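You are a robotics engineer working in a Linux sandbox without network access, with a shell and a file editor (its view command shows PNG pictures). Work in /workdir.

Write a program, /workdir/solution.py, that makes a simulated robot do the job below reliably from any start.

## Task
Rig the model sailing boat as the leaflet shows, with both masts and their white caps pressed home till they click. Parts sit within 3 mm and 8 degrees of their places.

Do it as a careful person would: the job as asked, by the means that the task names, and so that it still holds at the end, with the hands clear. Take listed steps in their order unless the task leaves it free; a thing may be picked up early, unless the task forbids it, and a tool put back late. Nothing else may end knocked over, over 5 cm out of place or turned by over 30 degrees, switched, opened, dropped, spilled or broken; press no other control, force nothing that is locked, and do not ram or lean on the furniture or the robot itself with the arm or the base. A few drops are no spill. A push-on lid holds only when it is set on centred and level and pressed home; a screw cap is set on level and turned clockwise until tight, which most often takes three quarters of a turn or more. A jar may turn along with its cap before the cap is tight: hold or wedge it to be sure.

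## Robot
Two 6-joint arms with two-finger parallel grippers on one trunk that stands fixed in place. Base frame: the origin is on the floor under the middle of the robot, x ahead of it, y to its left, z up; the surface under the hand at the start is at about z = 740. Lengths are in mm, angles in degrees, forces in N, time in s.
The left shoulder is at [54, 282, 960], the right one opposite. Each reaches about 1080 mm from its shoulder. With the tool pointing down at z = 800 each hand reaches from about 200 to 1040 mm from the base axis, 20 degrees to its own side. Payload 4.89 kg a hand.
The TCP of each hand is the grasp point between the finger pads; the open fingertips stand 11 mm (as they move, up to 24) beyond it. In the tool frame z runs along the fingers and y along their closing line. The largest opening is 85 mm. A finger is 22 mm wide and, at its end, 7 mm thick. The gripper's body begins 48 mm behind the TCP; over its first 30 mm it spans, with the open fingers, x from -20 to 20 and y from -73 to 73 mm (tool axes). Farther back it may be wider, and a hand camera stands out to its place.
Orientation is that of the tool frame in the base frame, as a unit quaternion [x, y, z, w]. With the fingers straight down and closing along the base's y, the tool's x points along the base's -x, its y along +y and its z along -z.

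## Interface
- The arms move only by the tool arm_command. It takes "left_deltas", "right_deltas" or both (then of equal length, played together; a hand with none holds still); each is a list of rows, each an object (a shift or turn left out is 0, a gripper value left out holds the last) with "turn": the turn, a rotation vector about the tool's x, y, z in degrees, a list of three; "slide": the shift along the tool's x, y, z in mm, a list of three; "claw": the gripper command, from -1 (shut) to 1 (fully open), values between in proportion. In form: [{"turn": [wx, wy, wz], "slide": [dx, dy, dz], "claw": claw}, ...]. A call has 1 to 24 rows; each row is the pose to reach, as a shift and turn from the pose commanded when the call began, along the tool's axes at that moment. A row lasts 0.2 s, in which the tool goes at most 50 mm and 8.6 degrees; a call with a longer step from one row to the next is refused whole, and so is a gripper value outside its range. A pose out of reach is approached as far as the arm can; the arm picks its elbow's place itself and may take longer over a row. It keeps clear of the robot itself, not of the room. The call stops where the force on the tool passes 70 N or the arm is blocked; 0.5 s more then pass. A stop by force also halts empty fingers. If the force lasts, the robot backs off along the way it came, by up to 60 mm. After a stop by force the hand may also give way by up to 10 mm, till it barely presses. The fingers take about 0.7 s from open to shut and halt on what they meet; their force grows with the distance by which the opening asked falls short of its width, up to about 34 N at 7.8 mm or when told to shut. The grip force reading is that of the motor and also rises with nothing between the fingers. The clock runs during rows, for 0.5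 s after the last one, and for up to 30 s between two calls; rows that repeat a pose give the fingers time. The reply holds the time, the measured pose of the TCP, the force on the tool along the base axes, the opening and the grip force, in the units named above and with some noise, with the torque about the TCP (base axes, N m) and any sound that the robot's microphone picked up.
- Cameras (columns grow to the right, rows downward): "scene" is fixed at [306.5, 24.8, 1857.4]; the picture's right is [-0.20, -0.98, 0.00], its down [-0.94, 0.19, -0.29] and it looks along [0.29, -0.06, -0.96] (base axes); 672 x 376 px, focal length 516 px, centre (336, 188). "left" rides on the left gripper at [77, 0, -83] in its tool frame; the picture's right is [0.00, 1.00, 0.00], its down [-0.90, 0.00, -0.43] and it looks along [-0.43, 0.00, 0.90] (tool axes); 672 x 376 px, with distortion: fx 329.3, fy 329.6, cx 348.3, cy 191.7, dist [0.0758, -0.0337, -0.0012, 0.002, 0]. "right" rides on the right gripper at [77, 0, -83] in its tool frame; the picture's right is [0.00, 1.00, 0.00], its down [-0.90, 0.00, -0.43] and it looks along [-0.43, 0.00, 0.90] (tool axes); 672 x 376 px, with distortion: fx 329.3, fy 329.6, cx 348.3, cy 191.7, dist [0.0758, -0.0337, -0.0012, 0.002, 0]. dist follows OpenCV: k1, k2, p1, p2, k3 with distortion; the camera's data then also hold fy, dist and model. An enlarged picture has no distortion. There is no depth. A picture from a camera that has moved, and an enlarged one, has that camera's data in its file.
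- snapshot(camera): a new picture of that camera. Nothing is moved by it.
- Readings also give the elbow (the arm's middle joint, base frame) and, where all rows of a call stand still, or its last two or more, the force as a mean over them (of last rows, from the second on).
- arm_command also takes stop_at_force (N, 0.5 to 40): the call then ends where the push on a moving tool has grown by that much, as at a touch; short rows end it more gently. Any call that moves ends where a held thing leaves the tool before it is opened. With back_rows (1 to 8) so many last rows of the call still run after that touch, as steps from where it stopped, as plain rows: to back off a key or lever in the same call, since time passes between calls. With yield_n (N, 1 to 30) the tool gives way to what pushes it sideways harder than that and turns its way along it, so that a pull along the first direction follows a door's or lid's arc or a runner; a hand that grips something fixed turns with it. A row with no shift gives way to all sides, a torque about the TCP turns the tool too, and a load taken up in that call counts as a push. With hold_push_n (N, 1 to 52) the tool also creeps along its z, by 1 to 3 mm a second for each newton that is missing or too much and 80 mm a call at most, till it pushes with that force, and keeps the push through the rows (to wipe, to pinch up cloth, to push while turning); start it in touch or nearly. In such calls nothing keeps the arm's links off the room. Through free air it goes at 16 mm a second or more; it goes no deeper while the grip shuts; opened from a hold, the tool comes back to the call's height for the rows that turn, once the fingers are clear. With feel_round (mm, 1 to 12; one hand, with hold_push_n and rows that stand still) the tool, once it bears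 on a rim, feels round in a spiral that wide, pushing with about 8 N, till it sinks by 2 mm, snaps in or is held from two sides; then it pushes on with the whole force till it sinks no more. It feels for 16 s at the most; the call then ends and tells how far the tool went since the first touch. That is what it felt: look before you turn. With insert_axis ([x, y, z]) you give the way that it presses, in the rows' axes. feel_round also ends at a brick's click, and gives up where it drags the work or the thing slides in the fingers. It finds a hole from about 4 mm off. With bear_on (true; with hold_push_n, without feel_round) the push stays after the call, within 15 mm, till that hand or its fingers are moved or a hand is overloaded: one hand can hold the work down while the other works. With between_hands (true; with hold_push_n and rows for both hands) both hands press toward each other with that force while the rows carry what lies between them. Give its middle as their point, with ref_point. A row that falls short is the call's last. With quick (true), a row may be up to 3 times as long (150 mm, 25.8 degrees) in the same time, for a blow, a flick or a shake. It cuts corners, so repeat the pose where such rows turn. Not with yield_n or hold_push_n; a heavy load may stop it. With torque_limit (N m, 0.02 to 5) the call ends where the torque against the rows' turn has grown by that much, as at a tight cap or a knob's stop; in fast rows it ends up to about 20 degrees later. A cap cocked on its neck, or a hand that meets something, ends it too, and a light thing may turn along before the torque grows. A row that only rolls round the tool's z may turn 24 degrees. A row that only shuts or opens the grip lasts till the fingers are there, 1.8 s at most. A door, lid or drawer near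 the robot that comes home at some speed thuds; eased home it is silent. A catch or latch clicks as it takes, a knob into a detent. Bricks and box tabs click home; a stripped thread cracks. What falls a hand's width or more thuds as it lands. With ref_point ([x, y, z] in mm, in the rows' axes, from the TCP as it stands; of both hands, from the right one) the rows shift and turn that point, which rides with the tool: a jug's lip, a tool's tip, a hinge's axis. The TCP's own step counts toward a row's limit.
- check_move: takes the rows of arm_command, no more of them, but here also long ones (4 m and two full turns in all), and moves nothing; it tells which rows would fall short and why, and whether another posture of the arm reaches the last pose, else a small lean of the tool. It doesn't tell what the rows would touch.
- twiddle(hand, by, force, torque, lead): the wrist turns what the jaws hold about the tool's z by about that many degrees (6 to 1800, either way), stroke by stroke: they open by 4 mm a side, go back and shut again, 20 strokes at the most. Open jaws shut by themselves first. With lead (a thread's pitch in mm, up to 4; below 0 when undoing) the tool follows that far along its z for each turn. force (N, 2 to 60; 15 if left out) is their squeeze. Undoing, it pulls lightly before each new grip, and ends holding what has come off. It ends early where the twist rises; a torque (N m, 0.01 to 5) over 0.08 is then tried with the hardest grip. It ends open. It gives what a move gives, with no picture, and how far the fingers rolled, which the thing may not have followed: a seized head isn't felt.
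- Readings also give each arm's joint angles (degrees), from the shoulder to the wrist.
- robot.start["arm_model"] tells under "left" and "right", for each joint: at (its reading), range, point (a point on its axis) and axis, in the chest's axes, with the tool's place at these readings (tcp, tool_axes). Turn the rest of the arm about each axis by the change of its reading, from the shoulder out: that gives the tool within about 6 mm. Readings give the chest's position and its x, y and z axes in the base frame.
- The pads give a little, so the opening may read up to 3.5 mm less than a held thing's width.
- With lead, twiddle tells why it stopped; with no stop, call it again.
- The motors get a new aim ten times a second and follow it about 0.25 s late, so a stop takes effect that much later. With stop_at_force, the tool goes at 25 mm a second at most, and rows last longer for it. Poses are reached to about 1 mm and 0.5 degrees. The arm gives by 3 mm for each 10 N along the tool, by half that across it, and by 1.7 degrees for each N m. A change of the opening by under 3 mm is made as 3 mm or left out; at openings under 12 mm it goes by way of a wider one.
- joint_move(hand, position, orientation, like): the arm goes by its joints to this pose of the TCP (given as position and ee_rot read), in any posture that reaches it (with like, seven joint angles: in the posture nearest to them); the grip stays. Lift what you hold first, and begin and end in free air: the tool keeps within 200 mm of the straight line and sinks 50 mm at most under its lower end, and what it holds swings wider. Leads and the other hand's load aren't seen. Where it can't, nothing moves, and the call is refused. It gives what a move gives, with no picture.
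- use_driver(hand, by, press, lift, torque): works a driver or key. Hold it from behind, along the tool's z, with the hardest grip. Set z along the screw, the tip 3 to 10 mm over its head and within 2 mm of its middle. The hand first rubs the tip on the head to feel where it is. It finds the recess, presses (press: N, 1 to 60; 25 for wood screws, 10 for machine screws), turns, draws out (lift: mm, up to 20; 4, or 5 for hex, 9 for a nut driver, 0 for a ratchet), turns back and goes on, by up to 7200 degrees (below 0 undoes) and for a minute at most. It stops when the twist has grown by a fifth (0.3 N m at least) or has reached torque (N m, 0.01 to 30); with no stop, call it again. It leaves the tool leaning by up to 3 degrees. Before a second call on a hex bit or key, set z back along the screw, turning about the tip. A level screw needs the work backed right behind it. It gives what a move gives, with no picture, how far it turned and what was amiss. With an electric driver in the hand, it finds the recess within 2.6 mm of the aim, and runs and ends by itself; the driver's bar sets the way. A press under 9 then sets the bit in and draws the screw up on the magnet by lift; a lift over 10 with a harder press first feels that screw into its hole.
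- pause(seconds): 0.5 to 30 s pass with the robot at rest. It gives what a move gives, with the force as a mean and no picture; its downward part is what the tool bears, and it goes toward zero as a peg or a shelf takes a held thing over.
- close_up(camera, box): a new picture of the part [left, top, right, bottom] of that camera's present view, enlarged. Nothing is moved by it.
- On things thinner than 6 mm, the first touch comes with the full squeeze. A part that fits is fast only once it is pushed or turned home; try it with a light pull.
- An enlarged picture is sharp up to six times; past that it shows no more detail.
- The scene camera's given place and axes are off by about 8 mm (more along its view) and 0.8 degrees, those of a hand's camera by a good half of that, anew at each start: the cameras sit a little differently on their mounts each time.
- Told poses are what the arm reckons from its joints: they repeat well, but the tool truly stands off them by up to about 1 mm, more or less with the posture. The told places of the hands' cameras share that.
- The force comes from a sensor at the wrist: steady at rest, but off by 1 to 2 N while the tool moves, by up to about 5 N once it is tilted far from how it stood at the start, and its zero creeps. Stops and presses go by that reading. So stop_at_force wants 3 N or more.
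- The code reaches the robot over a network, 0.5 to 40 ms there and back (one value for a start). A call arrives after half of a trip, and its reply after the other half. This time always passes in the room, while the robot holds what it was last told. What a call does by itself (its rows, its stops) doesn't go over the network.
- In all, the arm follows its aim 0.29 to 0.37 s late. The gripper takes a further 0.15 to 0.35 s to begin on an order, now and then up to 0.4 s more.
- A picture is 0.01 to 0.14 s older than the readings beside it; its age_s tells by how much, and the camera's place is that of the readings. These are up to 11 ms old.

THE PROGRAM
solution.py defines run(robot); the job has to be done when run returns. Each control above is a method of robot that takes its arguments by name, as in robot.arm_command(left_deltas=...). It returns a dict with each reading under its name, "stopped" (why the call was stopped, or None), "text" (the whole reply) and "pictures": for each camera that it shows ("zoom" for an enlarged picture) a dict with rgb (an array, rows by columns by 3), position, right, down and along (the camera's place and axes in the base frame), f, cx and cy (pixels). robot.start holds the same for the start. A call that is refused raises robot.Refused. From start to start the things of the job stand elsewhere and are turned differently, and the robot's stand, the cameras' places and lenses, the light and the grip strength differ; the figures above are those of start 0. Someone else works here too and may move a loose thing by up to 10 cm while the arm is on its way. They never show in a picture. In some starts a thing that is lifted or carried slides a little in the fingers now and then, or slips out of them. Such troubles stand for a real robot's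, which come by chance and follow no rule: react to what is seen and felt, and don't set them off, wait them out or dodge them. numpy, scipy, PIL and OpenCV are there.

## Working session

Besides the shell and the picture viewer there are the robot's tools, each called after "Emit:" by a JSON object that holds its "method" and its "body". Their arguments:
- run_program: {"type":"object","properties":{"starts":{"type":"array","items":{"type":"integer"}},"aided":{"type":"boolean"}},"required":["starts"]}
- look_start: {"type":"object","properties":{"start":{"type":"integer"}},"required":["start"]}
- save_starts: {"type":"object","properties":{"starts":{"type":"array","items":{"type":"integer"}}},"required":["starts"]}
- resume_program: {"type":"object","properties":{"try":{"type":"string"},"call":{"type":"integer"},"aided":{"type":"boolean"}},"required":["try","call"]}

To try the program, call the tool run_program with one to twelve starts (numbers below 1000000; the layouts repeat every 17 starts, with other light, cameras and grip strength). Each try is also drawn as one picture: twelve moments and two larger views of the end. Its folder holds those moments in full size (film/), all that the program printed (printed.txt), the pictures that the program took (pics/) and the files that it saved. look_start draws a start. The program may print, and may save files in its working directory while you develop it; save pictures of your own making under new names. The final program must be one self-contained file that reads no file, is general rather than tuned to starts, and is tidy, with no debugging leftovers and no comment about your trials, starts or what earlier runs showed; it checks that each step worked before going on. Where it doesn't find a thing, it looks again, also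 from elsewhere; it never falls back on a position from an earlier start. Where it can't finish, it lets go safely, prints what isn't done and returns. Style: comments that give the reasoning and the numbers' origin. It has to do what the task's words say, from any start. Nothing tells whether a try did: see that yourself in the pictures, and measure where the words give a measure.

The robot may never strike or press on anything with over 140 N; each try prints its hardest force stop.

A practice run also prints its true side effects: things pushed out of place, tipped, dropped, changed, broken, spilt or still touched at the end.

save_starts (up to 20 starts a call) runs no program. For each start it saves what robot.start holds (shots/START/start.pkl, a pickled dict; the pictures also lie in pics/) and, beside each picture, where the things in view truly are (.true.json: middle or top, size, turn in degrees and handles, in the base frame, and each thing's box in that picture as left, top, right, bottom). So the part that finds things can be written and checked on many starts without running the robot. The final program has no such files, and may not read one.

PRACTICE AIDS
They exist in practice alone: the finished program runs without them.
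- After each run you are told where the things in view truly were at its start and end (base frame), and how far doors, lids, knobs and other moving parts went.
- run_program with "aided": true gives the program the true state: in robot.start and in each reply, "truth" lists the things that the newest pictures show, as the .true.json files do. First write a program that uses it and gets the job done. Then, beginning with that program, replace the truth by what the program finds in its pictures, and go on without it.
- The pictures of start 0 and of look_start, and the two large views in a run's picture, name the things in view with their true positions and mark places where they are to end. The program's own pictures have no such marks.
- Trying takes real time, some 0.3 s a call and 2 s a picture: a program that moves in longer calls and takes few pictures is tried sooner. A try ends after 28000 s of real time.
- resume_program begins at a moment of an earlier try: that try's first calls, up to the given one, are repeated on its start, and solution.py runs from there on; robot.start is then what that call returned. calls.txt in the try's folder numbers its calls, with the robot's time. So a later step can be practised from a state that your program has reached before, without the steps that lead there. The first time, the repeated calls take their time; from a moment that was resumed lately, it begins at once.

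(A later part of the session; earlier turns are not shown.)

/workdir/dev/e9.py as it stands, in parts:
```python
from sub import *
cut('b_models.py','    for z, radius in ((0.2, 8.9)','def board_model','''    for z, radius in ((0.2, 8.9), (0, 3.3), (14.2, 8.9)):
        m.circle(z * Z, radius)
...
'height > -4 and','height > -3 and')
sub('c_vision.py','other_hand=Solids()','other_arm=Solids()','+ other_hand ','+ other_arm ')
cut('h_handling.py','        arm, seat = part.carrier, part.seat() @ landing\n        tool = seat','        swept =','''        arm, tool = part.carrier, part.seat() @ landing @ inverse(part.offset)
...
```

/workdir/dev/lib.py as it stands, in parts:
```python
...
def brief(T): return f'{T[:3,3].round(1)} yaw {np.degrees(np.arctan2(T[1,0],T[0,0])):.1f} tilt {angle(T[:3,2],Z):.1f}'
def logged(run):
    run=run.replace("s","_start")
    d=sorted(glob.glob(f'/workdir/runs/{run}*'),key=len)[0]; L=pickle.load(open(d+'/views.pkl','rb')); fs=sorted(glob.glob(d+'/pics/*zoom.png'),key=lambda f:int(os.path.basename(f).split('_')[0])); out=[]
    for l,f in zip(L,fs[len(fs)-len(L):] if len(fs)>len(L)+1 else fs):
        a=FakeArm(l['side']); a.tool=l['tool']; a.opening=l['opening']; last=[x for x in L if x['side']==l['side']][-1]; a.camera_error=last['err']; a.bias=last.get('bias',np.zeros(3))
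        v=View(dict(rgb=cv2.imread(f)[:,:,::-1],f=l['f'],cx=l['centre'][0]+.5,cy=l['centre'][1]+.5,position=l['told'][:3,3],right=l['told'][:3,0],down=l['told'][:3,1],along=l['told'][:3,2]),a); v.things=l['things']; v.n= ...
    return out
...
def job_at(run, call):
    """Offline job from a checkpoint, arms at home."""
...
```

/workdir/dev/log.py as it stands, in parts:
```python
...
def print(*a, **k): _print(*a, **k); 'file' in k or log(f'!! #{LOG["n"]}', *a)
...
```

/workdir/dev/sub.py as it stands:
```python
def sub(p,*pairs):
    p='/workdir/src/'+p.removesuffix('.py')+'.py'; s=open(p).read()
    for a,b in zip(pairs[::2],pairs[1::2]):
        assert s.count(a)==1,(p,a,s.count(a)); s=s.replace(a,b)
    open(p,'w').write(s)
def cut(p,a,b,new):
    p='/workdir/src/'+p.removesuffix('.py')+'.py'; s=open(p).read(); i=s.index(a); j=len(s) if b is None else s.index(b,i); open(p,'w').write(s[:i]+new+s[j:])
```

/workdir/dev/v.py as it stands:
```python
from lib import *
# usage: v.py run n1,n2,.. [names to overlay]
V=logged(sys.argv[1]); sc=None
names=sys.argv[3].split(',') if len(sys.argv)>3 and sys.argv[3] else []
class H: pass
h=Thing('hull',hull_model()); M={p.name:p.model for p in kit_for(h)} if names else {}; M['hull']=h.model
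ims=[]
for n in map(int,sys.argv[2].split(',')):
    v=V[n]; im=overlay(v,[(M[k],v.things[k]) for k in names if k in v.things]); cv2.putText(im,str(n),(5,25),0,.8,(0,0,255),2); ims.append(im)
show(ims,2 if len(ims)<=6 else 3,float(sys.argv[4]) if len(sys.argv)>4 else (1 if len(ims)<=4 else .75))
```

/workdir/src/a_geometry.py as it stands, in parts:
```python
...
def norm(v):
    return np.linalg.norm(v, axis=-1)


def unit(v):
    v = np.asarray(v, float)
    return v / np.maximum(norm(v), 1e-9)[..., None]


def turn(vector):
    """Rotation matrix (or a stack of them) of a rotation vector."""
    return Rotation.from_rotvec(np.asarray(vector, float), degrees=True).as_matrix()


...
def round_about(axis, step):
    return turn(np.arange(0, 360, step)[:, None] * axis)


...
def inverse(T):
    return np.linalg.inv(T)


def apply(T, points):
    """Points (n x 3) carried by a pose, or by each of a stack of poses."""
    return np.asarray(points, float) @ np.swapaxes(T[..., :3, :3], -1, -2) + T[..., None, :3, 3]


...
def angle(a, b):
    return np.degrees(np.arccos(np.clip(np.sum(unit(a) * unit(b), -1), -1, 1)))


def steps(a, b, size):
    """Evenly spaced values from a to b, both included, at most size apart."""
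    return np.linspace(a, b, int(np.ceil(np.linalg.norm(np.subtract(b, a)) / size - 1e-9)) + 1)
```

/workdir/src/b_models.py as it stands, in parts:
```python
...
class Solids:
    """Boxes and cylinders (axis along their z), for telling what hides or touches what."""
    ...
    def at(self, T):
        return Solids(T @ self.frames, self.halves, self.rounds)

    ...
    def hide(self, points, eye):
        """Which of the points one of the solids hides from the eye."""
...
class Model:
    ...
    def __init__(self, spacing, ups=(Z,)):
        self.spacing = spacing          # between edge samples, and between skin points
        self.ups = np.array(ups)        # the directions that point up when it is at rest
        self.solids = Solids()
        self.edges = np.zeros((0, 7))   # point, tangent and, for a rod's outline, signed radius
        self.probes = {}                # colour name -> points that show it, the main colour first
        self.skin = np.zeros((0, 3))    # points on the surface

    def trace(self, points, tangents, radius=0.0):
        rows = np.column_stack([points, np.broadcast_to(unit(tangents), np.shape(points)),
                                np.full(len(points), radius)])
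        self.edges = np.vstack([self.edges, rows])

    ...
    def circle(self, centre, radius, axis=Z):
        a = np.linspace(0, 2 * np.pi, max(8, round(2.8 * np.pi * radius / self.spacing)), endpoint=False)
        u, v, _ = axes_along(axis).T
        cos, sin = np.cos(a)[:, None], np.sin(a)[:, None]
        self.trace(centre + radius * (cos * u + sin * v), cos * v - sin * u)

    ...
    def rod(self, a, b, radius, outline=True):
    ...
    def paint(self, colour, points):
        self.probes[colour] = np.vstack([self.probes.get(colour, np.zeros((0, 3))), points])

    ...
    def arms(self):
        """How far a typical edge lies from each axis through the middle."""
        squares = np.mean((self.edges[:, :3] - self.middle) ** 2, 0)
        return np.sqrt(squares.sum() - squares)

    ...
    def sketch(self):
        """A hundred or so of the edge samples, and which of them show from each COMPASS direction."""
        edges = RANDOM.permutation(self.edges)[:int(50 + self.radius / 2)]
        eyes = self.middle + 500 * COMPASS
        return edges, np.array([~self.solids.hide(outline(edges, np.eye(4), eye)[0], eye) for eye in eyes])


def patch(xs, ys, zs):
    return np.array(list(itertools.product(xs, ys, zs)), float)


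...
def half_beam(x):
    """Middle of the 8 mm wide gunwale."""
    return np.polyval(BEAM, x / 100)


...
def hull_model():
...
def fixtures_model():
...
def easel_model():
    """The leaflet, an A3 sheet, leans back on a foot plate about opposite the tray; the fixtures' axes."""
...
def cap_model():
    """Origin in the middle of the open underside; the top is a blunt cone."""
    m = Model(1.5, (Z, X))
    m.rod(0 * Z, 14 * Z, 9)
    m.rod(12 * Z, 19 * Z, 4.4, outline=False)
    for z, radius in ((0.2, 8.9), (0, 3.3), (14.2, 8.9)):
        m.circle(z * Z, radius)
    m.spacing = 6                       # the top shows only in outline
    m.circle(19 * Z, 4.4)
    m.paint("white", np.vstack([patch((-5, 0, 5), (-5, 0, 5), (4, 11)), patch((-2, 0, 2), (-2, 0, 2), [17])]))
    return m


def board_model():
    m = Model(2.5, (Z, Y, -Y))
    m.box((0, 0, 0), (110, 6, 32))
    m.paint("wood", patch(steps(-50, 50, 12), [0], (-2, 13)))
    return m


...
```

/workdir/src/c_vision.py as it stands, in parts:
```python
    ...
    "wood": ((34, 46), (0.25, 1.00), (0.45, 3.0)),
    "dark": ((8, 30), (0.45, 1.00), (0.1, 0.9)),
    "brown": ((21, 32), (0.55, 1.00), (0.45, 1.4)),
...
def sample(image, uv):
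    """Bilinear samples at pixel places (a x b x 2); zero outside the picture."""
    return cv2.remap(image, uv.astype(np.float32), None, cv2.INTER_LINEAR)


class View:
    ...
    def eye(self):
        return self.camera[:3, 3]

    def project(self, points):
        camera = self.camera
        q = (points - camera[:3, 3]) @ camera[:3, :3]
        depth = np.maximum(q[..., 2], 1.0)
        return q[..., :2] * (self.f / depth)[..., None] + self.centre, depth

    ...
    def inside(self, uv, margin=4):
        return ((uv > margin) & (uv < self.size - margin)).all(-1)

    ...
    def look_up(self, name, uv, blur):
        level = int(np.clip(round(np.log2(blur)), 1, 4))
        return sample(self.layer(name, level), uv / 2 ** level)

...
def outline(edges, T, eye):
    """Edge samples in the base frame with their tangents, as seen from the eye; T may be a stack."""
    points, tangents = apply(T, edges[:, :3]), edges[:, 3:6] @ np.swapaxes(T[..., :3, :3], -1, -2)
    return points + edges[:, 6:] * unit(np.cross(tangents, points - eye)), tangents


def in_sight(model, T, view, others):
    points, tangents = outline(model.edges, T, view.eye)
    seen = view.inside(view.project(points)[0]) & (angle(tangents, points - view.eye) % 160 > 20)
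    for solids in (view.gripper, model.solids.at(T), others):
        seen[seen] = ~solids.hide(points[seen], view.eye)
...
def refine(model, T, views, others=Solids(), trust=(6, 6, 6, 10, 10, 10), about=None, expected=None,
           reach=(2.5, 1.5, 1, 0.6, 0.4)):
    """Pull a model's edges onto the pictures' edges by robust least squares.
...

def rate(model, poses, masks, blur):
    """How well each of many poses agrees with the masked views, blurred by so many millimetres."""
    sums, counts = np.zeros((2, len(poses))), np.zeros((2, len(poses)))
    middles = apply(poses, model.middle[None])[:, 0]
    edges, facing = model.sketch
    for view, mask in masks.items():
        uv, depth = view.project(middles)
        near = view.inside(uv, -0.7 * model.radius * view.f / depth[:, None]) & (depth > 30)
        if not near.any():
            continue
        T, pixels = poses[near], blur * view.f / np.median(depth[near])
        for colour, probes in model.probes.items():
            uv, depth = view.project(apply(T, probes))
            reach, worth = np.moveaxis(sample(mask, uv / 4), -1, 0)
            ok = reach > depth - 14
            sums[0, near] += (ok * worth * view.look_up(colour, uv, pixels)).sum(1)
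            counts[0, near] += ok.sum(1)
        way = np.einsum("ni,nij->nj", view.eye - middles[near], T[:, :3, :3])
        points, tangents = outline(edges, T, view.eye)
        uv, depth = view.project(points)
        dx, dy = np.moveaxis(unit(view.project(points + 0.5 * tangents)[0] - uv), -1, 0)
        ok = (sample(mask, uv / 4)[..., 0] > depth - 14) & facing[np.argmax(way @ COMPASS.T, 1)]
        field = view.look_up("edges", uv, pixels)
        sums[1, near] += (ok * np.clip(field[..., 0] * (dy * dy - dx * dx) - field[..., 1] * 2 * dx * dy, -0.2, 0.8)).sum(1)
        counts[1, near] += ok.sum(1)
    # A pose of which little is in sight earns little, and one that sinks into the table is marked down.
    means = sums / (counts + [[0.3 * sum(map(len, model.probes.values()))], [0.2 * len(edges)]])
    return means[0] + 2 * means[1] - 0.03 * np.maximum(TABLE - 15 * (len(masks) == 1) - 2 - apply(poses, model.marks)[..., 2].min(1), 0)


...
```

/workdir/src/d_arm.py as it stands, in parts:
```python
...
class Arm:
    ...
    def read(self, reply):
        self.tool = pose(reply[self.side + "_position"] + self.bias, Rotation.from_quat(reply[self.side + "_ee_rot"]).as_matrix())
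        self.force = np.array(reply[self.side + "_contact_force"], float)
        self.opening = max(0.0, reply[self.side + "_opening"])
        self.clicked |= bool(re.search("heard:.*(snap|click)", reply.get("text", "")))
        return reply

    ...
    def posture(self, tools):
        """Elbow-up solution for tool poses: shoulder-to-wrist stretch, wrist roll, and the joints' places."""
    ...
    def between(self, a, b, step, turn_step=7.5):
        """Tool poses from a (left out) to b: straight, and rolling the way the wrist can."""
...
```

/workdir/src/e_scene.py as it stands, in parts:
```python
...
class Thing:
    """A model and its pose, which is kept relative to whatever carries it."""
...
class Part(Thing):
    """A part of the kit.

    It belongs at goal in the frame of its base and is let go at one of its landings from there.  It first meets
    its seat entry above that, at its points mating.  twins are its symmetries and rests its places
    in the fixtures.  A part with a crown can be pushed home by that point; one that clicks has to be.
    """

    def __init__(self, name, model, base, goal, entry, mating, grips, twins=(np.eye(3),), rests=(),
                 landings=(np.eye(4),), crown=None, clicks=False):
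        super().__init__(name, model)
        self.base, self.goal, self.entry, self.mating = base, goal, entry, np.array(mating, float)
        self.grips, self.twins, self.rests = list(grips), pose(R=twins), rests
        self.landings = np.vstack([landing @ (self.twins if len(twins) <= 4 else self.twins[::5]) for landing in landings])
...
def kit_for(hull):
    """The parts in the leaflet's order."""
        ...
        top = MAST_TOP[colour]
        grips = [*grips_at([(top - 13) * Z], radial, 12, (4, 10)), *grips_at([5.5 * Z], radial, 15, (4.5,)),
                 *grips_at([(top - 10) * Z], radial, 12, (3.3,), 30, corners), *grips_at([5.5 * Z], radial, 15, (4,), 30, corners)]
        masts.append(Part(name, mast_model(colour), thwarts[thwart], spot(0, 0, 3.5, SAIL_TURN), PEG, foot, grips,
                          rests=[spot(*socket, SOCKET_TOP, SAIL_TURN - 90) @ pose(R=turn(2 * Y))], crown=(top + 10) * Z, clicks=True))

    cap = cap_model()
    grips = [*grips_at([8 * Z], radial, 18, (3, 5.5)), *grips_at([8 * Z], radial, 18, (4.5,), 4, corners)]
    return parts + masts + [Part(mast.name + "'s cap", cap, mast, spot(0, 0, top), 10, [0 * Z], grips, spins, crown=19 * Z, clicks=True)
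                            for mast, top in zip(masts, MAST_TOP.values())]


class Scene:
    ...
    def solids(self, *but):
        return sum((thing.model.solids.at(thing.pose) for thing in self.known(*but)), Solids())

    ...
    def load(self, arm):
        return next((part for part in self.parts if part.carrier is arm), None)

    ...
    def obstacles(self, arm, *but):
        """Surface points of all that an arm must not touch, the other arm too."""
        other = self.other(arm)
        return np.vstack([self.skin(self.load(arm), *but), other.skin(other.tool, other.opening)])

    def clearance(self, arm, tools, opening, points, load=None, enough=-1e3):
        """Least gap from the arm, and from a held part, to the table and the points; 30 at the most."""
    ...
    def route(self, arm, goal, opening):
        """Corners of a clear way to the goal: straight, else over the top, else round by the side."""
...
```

```bash
cd /workdir && echo ==27; grep -v "short #" runs/024_start27/log.txt | awk '/plan steering oar/{f=1} f{print; n++} n>45{exit}' | cut -c1-170
```

```text
==27
 plan steering oar cost 0 0s left pt [ 0.  0. 24.] w16 c0 tilt 3  left pt [ 0.  0. 24.] w16 c0 tilt 1
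  cand steering oar v241-241  [0.83] [730.7 485.2 779.8] yaw 90.2 tilt 2.4 0.2s
 picked steering oar #530 o15.9
  line v242 #534 0.72 miss [ 0.7 -2.6 51.8] hand [ 0.1  1.4  0.8  0.6 -1.7 -0. ]
  line v243 #538 0.76/0.75 miss [ 0.7  2.2 40.4] hand [ 1.8  1.7  0.4  0.2 -0.7  0.1]
  line v245 #541 0.75/0.76 miss [-0.1 -0.1 32.9] hand [ 1.4  1.6  0.1  0.2 -0.9  0.2]
   #542  [669.9, -140.8, 896.2] F[-1.2, 1.2, 1.4] o15.9 F by as much as was asked; the commanded pose now lies on th
  line v247 #544 0.74/0.77 miss [-0.   0.1 26.5] hand [ 0.8  1.6  0.2 -0.1 -1.   0.2]
  line v249 #547 0.77/0.76 miss [-0.2  0.1 35.6] hand [ 1.4  1.6  0.1  0.1 -1.   0.2]
  line v251 #550 0.75/0.76 miss [ 0.3 -0.1 30.1] hand [ 1.1  1.4  0.2 -0.  -1.1  0.2]
   #551  [670.5, -140.8, 876.2] F[-0.9, 1.3, 0.7] o15.9 F by as much as was asked; the commanded pose now lies on th
  line v253 #553 0.78/0.66 miss [0.1 0.6 6.5] hand [ 1.4  1.8  0.1  0.2 -1.1  0.1]
  line v255 #556 0.76/0.65 miss [ 0.1  0.1 14.8] hand [ 1.1  1.4  0.2  0.  -1.   0.2]
  line v257 #559 0.78/0.69 miss [-0.3  0.1 11.8] hand [ 1.4  1.5  0.1  0.2 -1.1  0.1]
   #560  [670.1, -141.5, 876.3] F[-0.7, 0.9, 1.4] o15.9 F by as much as was asked; the commanded pose now lies on th
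  line v259 #562 0.77/0.64 miss [-0.5  0.5  6.9] hand [ 1.4  1.3 -0.1  0.5 -0.9  0.1]
  line v261 #565 0.78/0.55 miss [-0.8  1.5 13.3] hand [ 0.9  1.4  1.2  0.6 -0.1  0. ]
  line v263 #568 0.79/0.63 miss [-0.9  1.1 12.9] hand [ 1.   1.6  0.5  0.8 -0.4 -0.1]
   #569  [671.1, -141.1, 876.8] F[-0.7, 4.9, 1.2] o15.9 F by as much as was asked; the commanded pose now lies on th
  line v265 #571 0.80/0.60 miss [ 0.3 -1.9  6. ] hand [ 0.4  1.6  1.1  1.  -2.  -0.1]
!! #572 advance: the steering oar does not go into its place
  hull [670.5  65.3 740.8] yaw 90.0 tilt 0.3
  inspect orange thwart v270  0.89 [-0.6 -0.4  0.9 -0.3  0.2  0.1] True 
== recovered call 585 t=974
 plan steering oar cost 36 0s left pt [ 0.  0. 24.] w16 c0 tilt 0  left pt [ 0.  0. 24.] w16 c0 tilt 2
  line v271 #589 0.76 miss [-0.5 -0.9 52.1] hand [ 0.3  1.6  1.6  1.1 -2.1 -0. ]
  line v272 #593 0.71/0.75 miss [ 0.9  3.7 42.4] hand [0.9 1.7 0.1 0.4 0.3 0. ]
  line v274 #596 0.75/0.76 miss [-0.2  0.8 31.6] hand [1.6 1.8 0.4 0.1 0.7 0. ]
   #597  [670.4, -142.4, 897.8] F[-1.2, 0.8, 1.3] o15.9 F by as much as was asked; the commanded pose now lies on th
  line v276 #599 0.74/0.73 miss [ 0.1 -0.8 27.3] hand [1.4 1.8 0.4 0.1 0.8 0. ]
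  line v278 #602 0.78/0.70 miss [-0.  -1.4 36.8] hand [ 1.4  1.4  0.2  0.4 -0.3 -0. ]
  line v280 #605 0.78/0.68 miss [-0.1  0.4 31.3] hand [ 1.5  1.4  0.5  1.3 -0.  -0.2]
   #606  [670.5, -141.0, 896.2] F[-1.3, 1.4, 1.3] o15.9 F by as much as was asked; the commanded pose now lies on th
  line v282 #608 0.75/0.70 miss [-0.3  0.8 26.3] hand [ 1.4  1.5  0.4  1.5 -0.1 -0.2]
  line v284 #611 0.77/0.67 miss [-0.1 -0.1 35.2] hand [ 1.1  1.6  0.5  1.5  0.2 -0.2]
  line v286 #614 0.70/0.73 miss [ 1.3 -2.  31.6] hand [ 0.9  1.7 -0.9  0.5 -1.1  0.3]
   #615  [670.8, -141.5, 869.4] F[-0.8, 0.5, 1.7] o15.9 F by as much as was asked; the commanded pose now lies on th
  line v288 #617 0.75/0.69 miss [-0.6  1.  -0.1] hand [ 1.2  1.6  0.1  0.8 -0.7 -0.1]
  inspect steering oar v290+  0.73/0.75 [-1.4  0.3  0.8 -0.7 -2.7  0. ] True 
== steering oar done=True call 621 t=1016
 plan mainsail cost 46 12s left pt [0.  0.  5.5] w15 c0 tilt 6 stage [ 567.7  161.1 1086.2] yaw 172.8 tilt 47.5 right pt [  0.   0. 152.] w12 c0 tilt 15
  cand mainsail v292-292  [0.82] [453.5 532.5 799.9] yaw -112.0 tilt 94.2 0.2s
 picked mainsail #627 o14.7
  held v294 True 0.75 hand [ 0.  -0.9  0.5  1.   0.9  0.2]
 picked mainsail #635 o12.0
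  line v295 #642 0.84 miss [-1.5  1.1 53.8] hand [ 0.5  0.2 -0.2  0.  -0.5  0.5]
```

```bash
cd /workdir && for r in 27 23; do echo == $r; grep -v "short #" runs/024_start$r/log.txt | awk '/== stock/{f=1} f{print} /name board done=True/{exit}' | grep -v "line v\|  hull \|F by as" | cut -c1-150; done; grep -l "left the tool" runs/*/log.txt | wc -l; grep -h "left the tool" runs/*/log.txt | cut -c1-50
```

```text
== 27
== stock bias [-0.34 -0.14  0.17] call 71 t=166
 plan name board cost 9 1s left pt [49.  0. 14.] w6 c0 tilt 11  left pt [49.  0. 14.] w6 c0 tilt 6
  cand name board v38-38  [0.77 0.77] [476.9 204.2 774.1] yaw 91.5 tilt 12.8 0.2s
!! #73 advance: the name board is not where it was
== recovered call 81 t=184
  cand name board v42-43  [0.86] [485.8 214.7 767.1] yaw 90.2 tilt 0.1 0.4s
 plan name board cost 8 1s left pt [49.  0. 14.] w6 c0 tilt 0  left pt [49.  0. 14.] w6 c0 tilt 6
  cand name board v44-44  [0.93 0.84] [486.  212.8 769.1] yaw 90.1 tilt 0.1 0.2s
!! #91 advance: the fingers missed the name board
== recovered call 100 t=218
  cand name board v48-49  [0.76 0.68] [483.5 215.4 764.5] yaw 90.4 tilt 9.5 0.4s
 plan name board cost 18 1s left pt [-49.   0.  14.] w6 c0 tilt 10  left pt [-49.   0.  14.] w6 c0 tilt 10
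  cand name board v50-50  [0.89] [482.4 210.9 774.9] yaw 88.8 tilt 13.1 0.2s
!! #106 advance: the name board is not where it was
== recovered call 114 t=241
  cand name board v54-55  [0.83] [483.7 215.1 764.6] yaw 90.2 tilt 9.1 0.3s
 plan name board cost 18 1s left pt [-49.   0.  14.] w6 c0 tilt 9  left pt [-49.   0.  14.] w6 c0 tilt 10
  cand name board v56-56  [0.88 0.83] [482.4 210.  775.9] yaw 88.8 tilt 13.3 0.2s
!! #120 advance: the name board is not where it was
== recovered call 128 t=264
  cand name board v60-61  [0.82 0.73] [483.9 214.9 764.5] yaw 90.2 tilt 11.1 0.3s
 plan name board cost 18 1s left pt [-49.   0.  14.] w6 c0 tilt 11  left pt [-49.   0.  14.] w6 c0 tilt 10
  cand name board v62-62  [0.9] [483.4 213.4 767. ] yaw 90.0 tilt 10.4 0.2s
 picked name board #137 o6.0
  cand name board v90-91  [0.87] [740.   65.2 775.9] yaw 90.1 tilt 7.5 0.4s
  inspect name board v88+ REFOUND 0.76/0.62 [-0.8 -2.2 -0.4  7.1  0.   0.1] False 
== name board done=False call 188 t=345
   #193  [742.6, 65.3, 815.9] F[-2.4, 0.8, 8.1] o0.0 
  cand name board v93-94  [0.94] [743.   65.4 776.1] yaw 90.2 tilt 2.6 0.4s
  inspect name board v92 REFOUND 0.60 [-0.8 -4.9 -0.3 -2.9  0.1  0. ] False 
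== name board done=False call 200 t=367
 plan name board cost 73 1s left pt [49.  0. 14.] w6 c0 tilt 3  left pt [49.  0. 14.] w6 c0 tilt 6
  cand name board v95-95  [0.93] [742.6  66.3 773.8] yaw 90.1 tilt 0.8 0.1s
 picked name board #206 o6.3
   #245 feel [745.4, 113.9, 812.4] F[-0.1, 1.1, 0.0] o6.0 it sank and bears again, or is held from two sides; the comm
  cand name board v123-124  [0.92 0.9  0.9 ] [737.8  65.1 776.8] yaw 90.0 tilt 0.1 0.2s
  inspect name board v121+ REFOUND 0.64/0.62 [-0.8  0.   1.  -0.5 -0.1 -0.1] True 
== name board done=True call 256 t=435
== 23
== stock bias [-0.96  0.2  -0.29] call 72 t=168
 plan name board cost 8 1s right pt [49.  0. 14.] w6 c0 tilt 0  right pt [49.  0. 14.] w6 c0 tilt 6
  cand name board v38-38  [0.91 0.84] [ 766.5 -168.6  773.1] yaw -89.8 tilt 6.7 0.2s
 picked name board #78 o6.1
   #80  [719.5, -185.8, 921.7] F[0.1, -0.5, -0.5] o0.0 the held thing left the tool; the commanded pose is now the 
!! #80 advance: the right arm was stopped on its way
== recovered call 89 t=204
  cand name board v42-43  []  0.4s
  cand name board v42-43 any [0.83 0.81 0.8 ] [ 740.3 -175.5  751.8] yaw -90.0 tilt 79.2 1.8s
  cand name board v44-45  [0.81] [ 741.6 -175.5  745.3] yaw -90.0 tilt 90.0 0.4s
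!! #97 advance: no way was found to grip the name board
== recovered call 105 t=235
  cand name board v49-50  [0.69 0.  ] [ 740.  -175.2  750.7] yaw -90.0 tilt 75.4 0.3s
!! #109 advance: no way was found to grip the name board
== recovered call 117 t=256
  cand name board v54-55  []  0.4s
  cand name board v54-55 any []  1.9s
  cand name board v56-58 any [0.86 0.67 0.75] [ 765.3 -156.6  764.6] yaw -89.7 tilt 0.0 2.7s
  cand name board v59-60  [0.86] [ 765.3 -156.7  763.8] yaw -89.8 tilt 0.0 0.4s
 plan name board cost 8 1s right pt [49.  0. 14.] w6 c0 tilt 0  right pt [49.  0. 14.] w6 c0 tilt 6
  cand name board v61-61  [0.87 0.81 0.81] [ 765.1 -159.   773.9] yaw -89.4 tilt 9.8 0.2s
 picked name board #139 o6.1
  inspect name board v69+  0.82/0.86 [-0.1  0.5 -0.3  0.6 -0.2 -0.1] True 
== name board done=True call 157 t=331
7
   #720  [667.5, 85.6, 1001.7] F[0.3, -0.4, -0.3] 
   #866  [632.7, 218.7, 977.3] F[-0.3, 0.0, -0.5] 
   #351  [705.7, -403.3, 913.7] F[-0.6, 0.2, 0.1] 
   #93  [545.8, 18.0, 824.4] F[0.5, -0.8, 0.9] o0.
   #155  [847.4, 38.3, 905.2] F[-0.1, -0.5, -0.5] 
   #224  [415.9, -193.2, 882.1] F[1.5, -0.3, 2.9] 
   #77  [726.0, 272.5, 900.0] F[0.5, 0.0, -0.4] o0
   #1029  [540.3, -437.8, 1117.7] F[0.0, 0.2, 0.5]
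   #80  [719.5, -185.8, 921.7] F[0.1, -0.5, -0.5] 
   #506  [856.3, 226.6, 933.5] F[-1.2, -0.2, -0.7]
   #645  [563.9, 325.0, 900.3] F[-0.7, 1.2, -0.1] 
```

```bash
cd /workdir/dev && python3 v.py 024s27 38,42,43,44,48,49 "" 0.75
```

```text
(no output)
```

View /tmp/m.png

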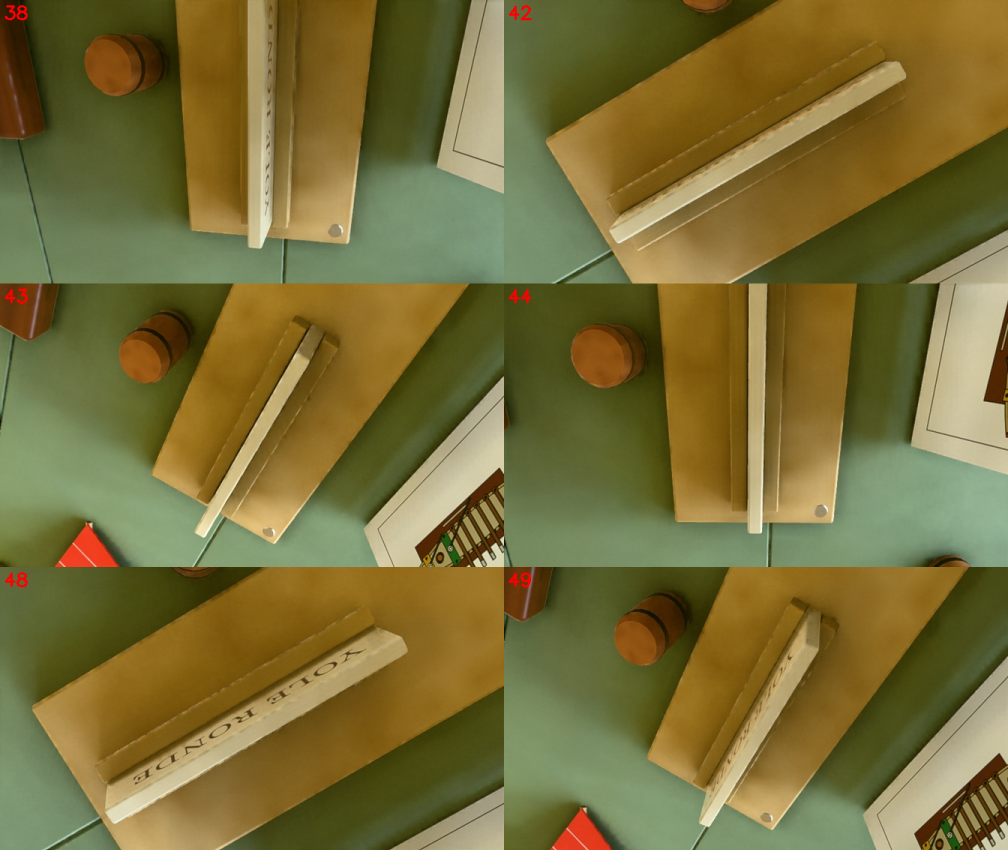

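```bash
cd /workdir/dev && cat > q.py <<'EOF'
from lib import *
h=Thing('hull',hull_model()); P={p.name:p for p in kit_for(h)}
def hsv(v,pts):
    im=cv2.cvtColor(cv2.pyrDown(v.rgb).astype(np.float32),cv2.COLOR_RGB2HSV)
    t=(im[...,0]>62)&(im[...,0]<170); ref=np.percentile(im[...,2][t],70) if t.mean()>.05 else np.median(im[...,2])+1
    uv=v.project(pts)[0]; ok=v.inside(uv)
    if ok.sum()<3: return None
    s=sample(im,uv[ok][None]/2)[0]; s[:,2]/=ref
    return np.median(s,0)
for run in ('024s18','024s20','024s23','024s24','024s26','024s27','024s28','024s29','021s21','021s22','021s25'):
    V=logged(run); n=0
    for v in V[30:]:
        T=v.things.get('name board'); F=v.things.get('fixtures')
        if T is None or norm(T[:3,3]-v.eye)>330: continue
        side=np.sign(apply(inverse(T),[v.eye])[0,1])
        a=hsv(v,apply(T,patch(steps(-45,45,10),[0],[16]))); b=hsv(v,apply(T,patch(steps(-45,45,10),[3*side],[11]))); c=hsv(v,apply(F,patch((-28,28),steps(-190,-90,10),[8])))
        if a is None: continue
        g=hsv(v,apply(v.things['hull'],np.array([(x,-half_beam(x),85) for x in steps(-100,100,7)])))
        if n%7==0 and n<20: print(run,v.n,'top',a,'face',b,'tray',c,'gunw',g)
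        n+=1
EOF
python3 q.py 2>&1 | cut -c1-150
```

```text
024s18 42 top [38.58  0.41  1.45] face [37.87  0.42  1.45] tray [36.26  0.79  1.04] gunw None
024s18 61 top [38.62  0.45  1.51] face [33.6   0.91  0.74] tray None gunw [38.75  0.97  1.15]
024s18 139 top [44.35  0.27  1.59] face [44.31  0.28  1.47] tray None gunw [38.71  0.55  1.23]
024s20 45 top [37.54  0.85  0.75] face [36.08  0.81  0.96] tray [36.02  0.8   1.11] gunw None
024s20 52 top [45.64  0.23  1.73] face [58.17  0.37  0.91] tray None gunw [40.67  0.98  1.27]
024s20 90 top [40.55  0.31  1.29] face [33.87  0.38  0.67] tray None gunw [39.93  0.59  1.05]
024s23 38 top [34.09  0.43  1.53] face [37.99  0.34  1.45] tray [30.8   0.54  1.1 ] gunw None
024s23 54 top [34.05  0.83  0.71] face [36.44  0.94  0.6 ] tray [34.33  0.81  0.83] gunw None
024s23 64 top [37.97  0.54  2.38] face [31.94  0.92  1.29] tray None gunw [34.75  0.54  2.75]
024s24 38 top [42.02  0.42  1.5 ] face [42.45  0.37  1.67] tray [38.89  0.89  1.02] gunw None
024s24 45 top [39.7   0.47  1.57] face [44.18  0.38  1.87] tray [42.1   0.39  0.89] gunw [35.83  0.34  2.29]
024s24 114 top [39.32  0.51  0.99] face [39.9  0.4  1.1] tray [49.84  0.76  0.19] gunw [37.43  0.71  0.92]
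024s26 38 top [40.49  0.32  1.36] face [39.59  0.47  0.96] tray [38.    0.79  0.95] gunw None
024s26 45 top [39.75  0.42  1.49] face [50.51  0.26  1.54] tray [44.54  0.47  0.4 ] gunw [36.44  0.29  2.01]
024s26 114 top [40.76  0.46  0.86] face [40.5   0.42  0.95] tray [34.53  0.43  1.27] gunw [38.14  0.66  0.85]
024s27 38 top [44.67  0.36  1.34] face [42.12  0.6   1.07] tray [40.39  0.81  1.  ] gunw None
024s27 54 top [43.88  0.33  1.46] face [41.95  0.42  1.5 ] tray [40.51  0.81  1.08] gunw None
024s27 64 top [46.96  0.29  1.76] face [47.31  0.27  1.35] tray None gunw [41.1   0.46  1.53]
024s28 30 top [37.67  0.47  1.17] face [38.19  0.42  1.21] tray [36.75  0.85  0.84] gunw None
024s28 60 top [41.7   0.49  1.5 ] face [38.74  0.75  0.73] tray [42.82  0.6   1.11] gunw [39.29  0.48  1.73]
024s28 102 top [40.07  0.49  1.39] face [49.45  0.26  1.7 ] tray None gunw [39.51  0.53  1.33]
024s29 38 top [38.08  0.46  1.89] face [36.33  0.81  0.73] tray [37.16  0.92  1.36] gunw None
024s29 45 top [40.6   0.69  1.43] face [45.47  0.51  1.51] tray [41.    0.67  0.28] gunw [35.02  0.45  1.65]
024s29 84 top [41.03  0.72  1.05] face None tray [47.17  0.83  0.21] gunw [39.18  0.75  1.28]
021s21 38 top [42.17  0.38  1.71] face [41.12  0.41  1.46] tray [39.35  0.53  1.19] gunw None
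021s21 45 top [48.35  0.44  1.74] face [29.15  0.98  0.75] tray None gunw [41.07  0.48  2.47]
021s21 86 top [43.84  0.45  1.03] face None tray None gunw [42.15  0.52  1.35]
021s22 38 top [39.42  0.63  1.27] face [39.78  0.48  1.35] tray [37.31  0.97  0.9 ] gunw None
021s22 48 top [29.3   0.95  0.75] face [17.6   0.98  0.81] tray None gunw [36.42  0.48  2.99]
021s22 127 top [42.68  0.73  0.83] face None tray [51.33  0.82  0.09] gunw [40.4   0.79  1.03]
021s25 46 top [38.77  0.37  1.54] face [40.41  0.38  1.13] tray [36.49  0.42  1.04] gunw None
021s25 53 top [43.16  0.54  1.72] face [30.48  0.96  0.84] tray None gunw [40.34  0.45  2.67]
```

```bash
cd /workdir && grep -v "line v" runs/024_start20/log.txt | awk '/#559/{f=1} f{print; n++} n>22{exit}' | cut -c1-150; grep -n "" runs/024_start20/calls.txt | sed -n '704,712p' | cut -c1-200; ls runs/024_start20/*.pkl | tr '\n' ' '
```

```text
   #559  [856.4, -183.6, 1021.7] F[-0.9, 1.1, 6.8] o17.6 
   short #563 left 2.3 [ 856.24 -182.33 1019.36] 743.0 [[738.0, 134.0, 1064.0], [686.0, 12.0, 1064.0], [740.0, -11.0, 1145.0]]
  cand mainsail's cap v229-230  [0.7  0.71] [ 865.  -194.3  997.6] yaw 166.4 tilt 0.0 0.2s
  cand mainsail's cap v229-230 any [0.85 0.7  0.69] [ 908.  -367.8  753.3] yaw -123.1 tilt 102.6 0.8s
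  cand mainsail's cap v231-232  [0.29] [ 911.7 -367.5  750.1] yaw -92.1 tilt 90.9 0.2s
  cand mainsail's cap v231-232 any [0.67 0.56 0.52] [ 887.3 -349.3  850. ] yaw 42.1 tilt 78.8 0.9s
  cand mainsail's cap v233-234  [0.5  0.49] [ 880.9 -343.3  841.5] yaw -55.3 tilt 85.9 0.2s
  cand mainsail's cap v233-234 any [0.71 0.67 0.61] [ 876.7 -283.4  843.5] yaw 159.4 tilt 43.5 1.0s
  cand mainsail's cap v235-237 any [0.45] [568.3 -29.3 758.6] yaw -16.9 tilt 48.7 1.2s
  cand mainsail's cap v238-239  [0.17] [569.2 -29.  756.9] yaw -17.1 tilt 52.9 0.2s
  cand mainsail's cap v238-239 any [0.17] [569.2 -29.  756.9] yaw -17.1 tilt 52.9 1.0s
   short #607 left 2.5 [ 382.34  560.77 1150.36] 673.0 [[216.0, 582.0, 1392.0], [312.0, 489.0, 1392.0], [381.0, 561.0, 1392.0]]
  cand mainsail's cap v240-259 any [0.31 0.21 0.  ] [ 996.7 -246.   748.3] yaw 3.4 tilt 49.0 1.4s
  cand mainsail's cap v260-261  [0.03 0.07 0.06] [ 995.7 -245.6  747.7] yaw 3.0 tilt 47.9 0.2s
  cand mainsail's cap v260-261 any [0.03 0.06 0.04] [ 995.7 -245.6  747.7] yaw 3.0 tilt 47.9 0.2s
  cand mainsail's cap v262-263  [0.02 0.07 0.02] [1009.8 -236.5  744.4] yaw 148.3 tilt 35.7 0.2s
  cand mainsail's cap v262-263 any [0.02 0.03 0.03] [1009.8 -236.5  744.4] yaw 148.3 tilt 35.7 0.2s
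  cand mainsail's cap v264-265  [0.15 0.13 0.09] [368.7  -3.2 741.1] yaw -12.4 tilt 25.2 0.2s
  cand mainsail's cap v264-265 any [0.41 0.37 0.34] [360.2 -36.  748.8] yaw 106.1 tilt 85.7 1.0s
  cand mainsail's cap v266-267  [0.13 0.14 0.14] [368.7  -5.7 745.5] yaw 136.6 tilt 61.2 0.2s
  cand mainsail's cap v266-267 any [0.18 0.17 0.13] [367.9  23.1 741.1] yaw -28.8 tilt 20.6 1.0s
  cand mainsail's cap v268-287 any [0. 0. 0.] [349.1   1.3 750.5] yaw -63.6 tilt 61.4 1.3s
  cand mainsail's cap v288-289  [0.1  0.09 0.07] [369.9  -5.7 740. ] yaw -58.9 tilt 18.1 0.2s
704:704 1324.5 s arm_command
705:705 1324.5 s close_up
706:706 1326.9 s pause
707:707 1327.9 s pause
708:708 1330.1 s pause
709:709 1331.1 s pause
710:710 1338.2 s arm_command
711:711 1339.1 s arm_command
712:712 1339.1 s close_up
runs/024_start20/state_100.pkl runs/024_start20/state_1013.pkl runs/024_start20/state_1281.pkl runs/024_start20/state_131.pkl runs/024_start20/state_1416.pkl runs/024_start20/state_156.pkl runs/024_start20/state_1571.pkl runs/024_start20/state_1709.pkl runs/024_start20/state_180.pkl runs/024_start20/state_1848.pkl runs/024_start20/state_1982.pkl runs/024_start20/state_2033.pkl runs/024_start20/state_206.pkl runs/024_start20/state_2076.pkl runs/024_start20/state_2095.pkl runs/024_start20/state_2245.pkl runs/024_start20/state_2257.pkl runs/024_start20/state_2269.pkl runs/024_start20/state_2281.pkl runs/024_start20/state_2293.pkl runs/024_start20/state_230.pkl runs/024_start20/state_2305.pkl runs/024_start20/state_2317.pkl runs/024_start20/state_2329.pkl runs/024_start20/state_2341.pkl runs/024_start20/state_2453.pkl runs/024_start20/state_255.pkl runs/024_start20/state_2580.pkl runs/024_start20/state_2701.pkl runs/024_start20/state_280.pkl runs/024_start20/state_2821.pkl runs/024_start20/state_2925.pkl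 runs/024_start20/state_3031.pkl runs/024_start20/state_305.pkl runs/024_start20/state_3145.pkl runs/024_start20/state_3274.pkl runs/024_start20/state_330.pkl runs/024_start20/state_3382.pkl runs/024_start20/state_355.pkl runs/024_start20/state_380.pkl runs/024_start20/state_406.pkl runs/024_start20/state_431.pkl runs/024_start20/state_464.pkl runs/024_start20/state_507.pkl runs/024_start20/state_74.pkl runs/024_start20/state_864.pkl runs/024_start20/views.pkl 
```

```bash
cd /workdir/dev && cat > q.py <<'EOF'
from lib import *
L=pickle.load(open('/workdir/runs/024_start20/views.pkl','rb'))
calls=open('/workdir/runs/024_start20/calls.txt').read().split('\n')
n=sum('close_up' in c for c in calls[:705])-1
j=job_at('024s20',507); l=L[n]; print(n,l['side'],brief(l['tool']),l['tool'][:3,2])
a=j.arms[l['side']=='right']; a.tool=l['tool']; a.opening=60
print(a.posture(a.tool)[:2], j.clearance(a,a.tool[None],60,j.obstacles(a)))
t=time.time()
try: print(len(j.route(a,a.home,60)))
except Trouble as e: print(e)
print(time.time()-t)
tools=a.between(a.tool,a.home,18); print(a.posture(tools)[0].round(), a.posture(tools)[1].round())
EOF
python3 q.py 2>&1 | cut -c1-250
```

```text
303 right [305.  -59.5 831.8] yaw 41.5 tilt 140.8 [ 0.55 -0.31 -0.78]
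(np.float64(704.8847010218504), np.float64(-158.88834411209703)) 30.0
3
0.3018491268157959
[717. 728. 739. 749. 758. 767. 774. 780. 786. 790. 793. 794. 795. 794. 792. 789. 784. 778. 772. 764. 756. 746. 736. 726. 714. 703. 691. 678. 665. 652. 638. 630. 639. 648. 657. 666. 675.] [-155. -150. -146. -142. -138. -134. -131. -127. -123. -120. -1
  -41.  -36.  -31.  -26.]
```

```bash
cd /workdir/dev && cat > e.py <<'EOF'
from sub import *
# ---- models: outline-only edges, pale board
sub('b_models',
'''        self.edges = np.zeros((0, 7))   # point, tangent and, for a rod's outline, signed radius
''','''        self.edges = np.zeros((0, 13))  # point, tangent, radius and sides, as trace takes them
''',
'''    def trace(self, points, tangents, radius=0.0):
        rows = np.column_stack([points, np.broadcast_to(unit(tangents), np.shape(points)),
                                np.full(len(points), radius)])
''','''    def trace(self, points, tangents, radius=0.0, sides=(0 * Z, 0 * Z)):
        """Add edge samples.  With a signed radius they lie on a rod's axis and stand for its outline.

        sides are the normals of the two faces at an edge so soft that it shows only as an outline.
        """
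        rows = np.column_stack([points, np.broadcast_to(unit(tangents), np.shape(points)),
                                np.tile(np.append(radius, sides), (len(points), 1))])
''',
'''        return edges, np.array([~self.solids.hide(outline(edges, np.eye(4), eye)[0], eye) for eye in eyes])
''','''        return edges, np.array([showing(edges, eye) & ~self.solids.hide(outline(edges, np.eye(4), eye)[0], eye) for eye in eyes])
''',
'''    m.rod(12 * Z, 19 * Z, 4.4, outline=False)
    for z, radius in ((0.2, 8.9), (0, 3.3), (14.2, 8.9)):
        m.circle(z * Z, radius)
    m.spacing = 6                       # the top shows only in outline
    m.circle(19 * Z, 4.4)
''','''    m.rod(12 * Z, 18.4 * Z, 4.3, outline=False)
    m.circle(0.2 * Z, 8.9)
    m.circle(0 * Z, 3.3)
    shoulder, top = np.array([8.9, 0, 14.2]), np.array([4.3, 0, 18.4])
    cone = unit(np.cross(Y, top - shoulder))
    for R in round_about(Z, 8):
        m.trace([R @ shoulder], R @ Y, sides=(R @ X, R @ cone))
        m.trace([R @ top], R @ Y, sides=(Z, R @ cone))
        m.trace(steps(shoulder, top, 1.5)[1:-1] @ R.T, R @ (top - shoulder), sides=R @ turn([4 * Z, -4 * Z]) @ cone)
''',
'''    m.paint("wood", patch(steps(-50, 50, 12), [0], (-2, 13)))
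''','''    m.paint("pale", patch(steps(-50, 50, 12), [0], (-2, 15)))
''')
sub('c_vision',
'''    "dark": (''','''    "pale": ((30, 52), (0.20, 0.55), (1.15, 4.0)),
    "dark": (''',
'''    return points + edges[:, 6:] * unit(np.cross(tangents, points - eye)), tangents


def in_sight(model, T, view, others):
    points, tangents = outline(model.edges, T, view.eye)
    seen = view.inside(view.project(points)[0]) & (angle(tangents, points - view.eye) % 160 > 20)
''','''    return points + edges[:, 6:7] * unit(np.cross(tangents, points - eye)), tangents


def showing(edges, eye):
    """All sharp edges, and the soft ones of which just one face looks at the eye (given in the model's axes)."""
    return np.sum(edges[:, 7:].reshape(-1, 2, 3) * (eye - edges[:, None, :3]), -1).prod(1) <= 0


def in_sight(model, T, view, others):
    points, tangents = outline(model.edges, T, view.eye)
    seen = (view.inside(view.project(points)[0]) & (angle(tangents, points - view.eye) % 160 > 20)
            & showing(model.edges, apply(inverse(T), [view.eye])))
''',
'''def rate(model, poses, masks, blur):''','''def tint(model, T, views, others):
    """How well the model's main colour shows where it should; edges alone can be borrowed from other things."""
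    colour, probes = next(iter(model.probes.items()))
    points, found = apply(T, probes), []
    for view in views:
        uv = view.project(points)[0]
        seen = view.inside(uv) & ~(others + view.gripper).hide(points, view.eye)
        found += list(view.look_up(colour, uv[None], 2)[0, seen])
    return np.percentile(found, 75) if len(found) > 3 else 1.0


def rate(model, poses, masks, blur):''')
sub('e_scene','crown=19 * Z','crown=18.4 * Z')
EOF
python3 e.py && cat > q.py <<'EOF'
from lib import *
import collections
h=Thing('hull',hull_model()); P={p.name:p for p in kit_for(h)}; M={k:p.model for k,p in P.items()}; M.update(hull=h.model,fixtures=fixtures_model(),easel=easel_model())
R=collections.defaultdict(list)
for run in ('024s23','024s24','024s26','024s27','024s28','024s29','021s21','021s22','021s25'):
    V=logged(run)
    for v in V[30:330:2]:
        for k,p in P.items():
            T=v.things.get(k)
            if T is None: continue
            c=apply(T,[p.model.middle])[0]; uv,d=v.project(c)
            if d>330 or not v.inside(uv,30) or d<60: continue
            others=sum((M[n].solids.at(t) for n,t in v.things.items() if n!=k and n in M),Solids())
            f=refine(p.model,T,[v],others,(1,1,1,1,1,1),reach=(1,.5,.4))
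            if f.support>.62: R[k.split()[0] if 'pole' in k else 'cap' if 'cap' in k else 'keg' if 'keg' in k else k].append((tint(p.model,f.pose,[v],others),f.support))
            elif 'cap' in k and f.seen>25: R['capmiss'].append((0,f.support))
        v.layers={}
for k,r in R.items(): r=np.array(r); print(k,len(r),np.percentile(r[:,0],[0,2,5,10,50]),np.percentile(r[:,1],[10,50,90]))
EOF
python3 q.py 2>&1 | cut -c1-250
```

```text
keg 462 [0.   0.68 0.9  1.   1.  ] [0.73 0.81 0.87]
cap 132 [0.   0.   0.   0.02 1.  ] [0.69 0.78 0.87]
name board 90 [0.   0.   0.   0.07 1.  ] [0.65 0.82 0.89]
orange thwart 154 [0.   0.19 0.75 0.99 1.  ] [0.76 0.85 0.89]
green thwart 209 [0.   0.   0.   0.01 0.78] [0.74 0.86 0.89]
yellow thwart 107 [0.39 0.91 0.98 1.   1.  ] [0.77 0.86 0.9 ]
pole 968 [0.37 0.59 0.65 0.78 1.  ] [0.71 0.78 0.84]
steering oar 43 [0.01 0.5  0.76 1.   1.  ] [0.7  0.76 0.8 ]
foresail 62 [0. 0. 0. 0. 1.] [0.68 0.76 0.83]
capmiss 35 [0. 0. 0. 0. 0.] [0.35 0.51 0.59]
mainsail 60 [0.   0.18 1.   1.   1.  ] [0.71 0.79 0.84]
```

```bash
cd /workdir/dev && cat > q.py <<'EOF'
from lib import *
import collections
h=Thing('hull',hull_model()); P={p.name:p for p in kit_for(h)}; M={k:p.model for k,p in P.items()}; M.update(hull=h.model,fixtures=fixtures_model(),easel=easel_model())
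def hsv(v,pts):
    im=cv2.cvtColor(cv2.pyrDown(v.rgb).astype(np.float32),cv2.COLOR_RGB2HSV)
    t=(im[...,0]>62)&(im[...,0]<170); ref=np.percentile(im[...,2][t],70) if t.mean()>.05 else np.median(im[...,2])+1
    uv=v.project(pts)[0]; ok=v.inside(uv)
    s=sample(im,uv[ok][None]/2)[0]; s[:,2]/=ref
    return np.median(s,0), round(t.mean(),2)
N=collections.Counter()
for run in ('024s18','024s20','024s23','024s24','024s26','024s27','024s28','024s29','021s21','021s22','021s25'):
    V=logged(run); shown=collections.Counter()
    for v in V[30:330]:
        for k,p in P.items():
            T=v.things.get(k)
            if T is None or 'pole' in k or 'keg' in k: continue
            c=apply(T,[p.model.middle])[0]; uv,d=v.project(c)
            if d>400 or not v.inside(uv,30) or d<60 or c[2]>800 or norm(c-v.tool[:3,3])<50 or abs(apply(inverse(v.things['hull']),[c])[0,1]+67)<10: continue
            others=sum((M[n].solids.at(t) for n,t in v.things.items() if n!=k and n in M),Solids())
            f=refine(p.model,T,[v],others,(1,1,1,1,1,1),reach=(1,.5,.4))
            if f.support>.62:
                t=tint(p.model,f.pose,[v],others); N[k[-3:],t>.3]+=1
                if t<.3 and not shown[k]: shown[k]+=1; print(run,v.n,k,round(t,2),*hsv(v,apply(f.pose,next(iter(p.model.probes.values())))))
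        v.layers={}
print(N)
EOF
python3 q.py 2>&1 | cut -c1-450
```

```text
024s29 139 foresail's cap 0.25 [36.02  0.48  1.31] 0.17
Counter({('cap', np.True_): 123, ('art', np.True_): 106, ('ard', np.True_): 31, ('ail', np.True_): 14, ('oar', np.True_): 7, ('cap', np.False_): 1})
```

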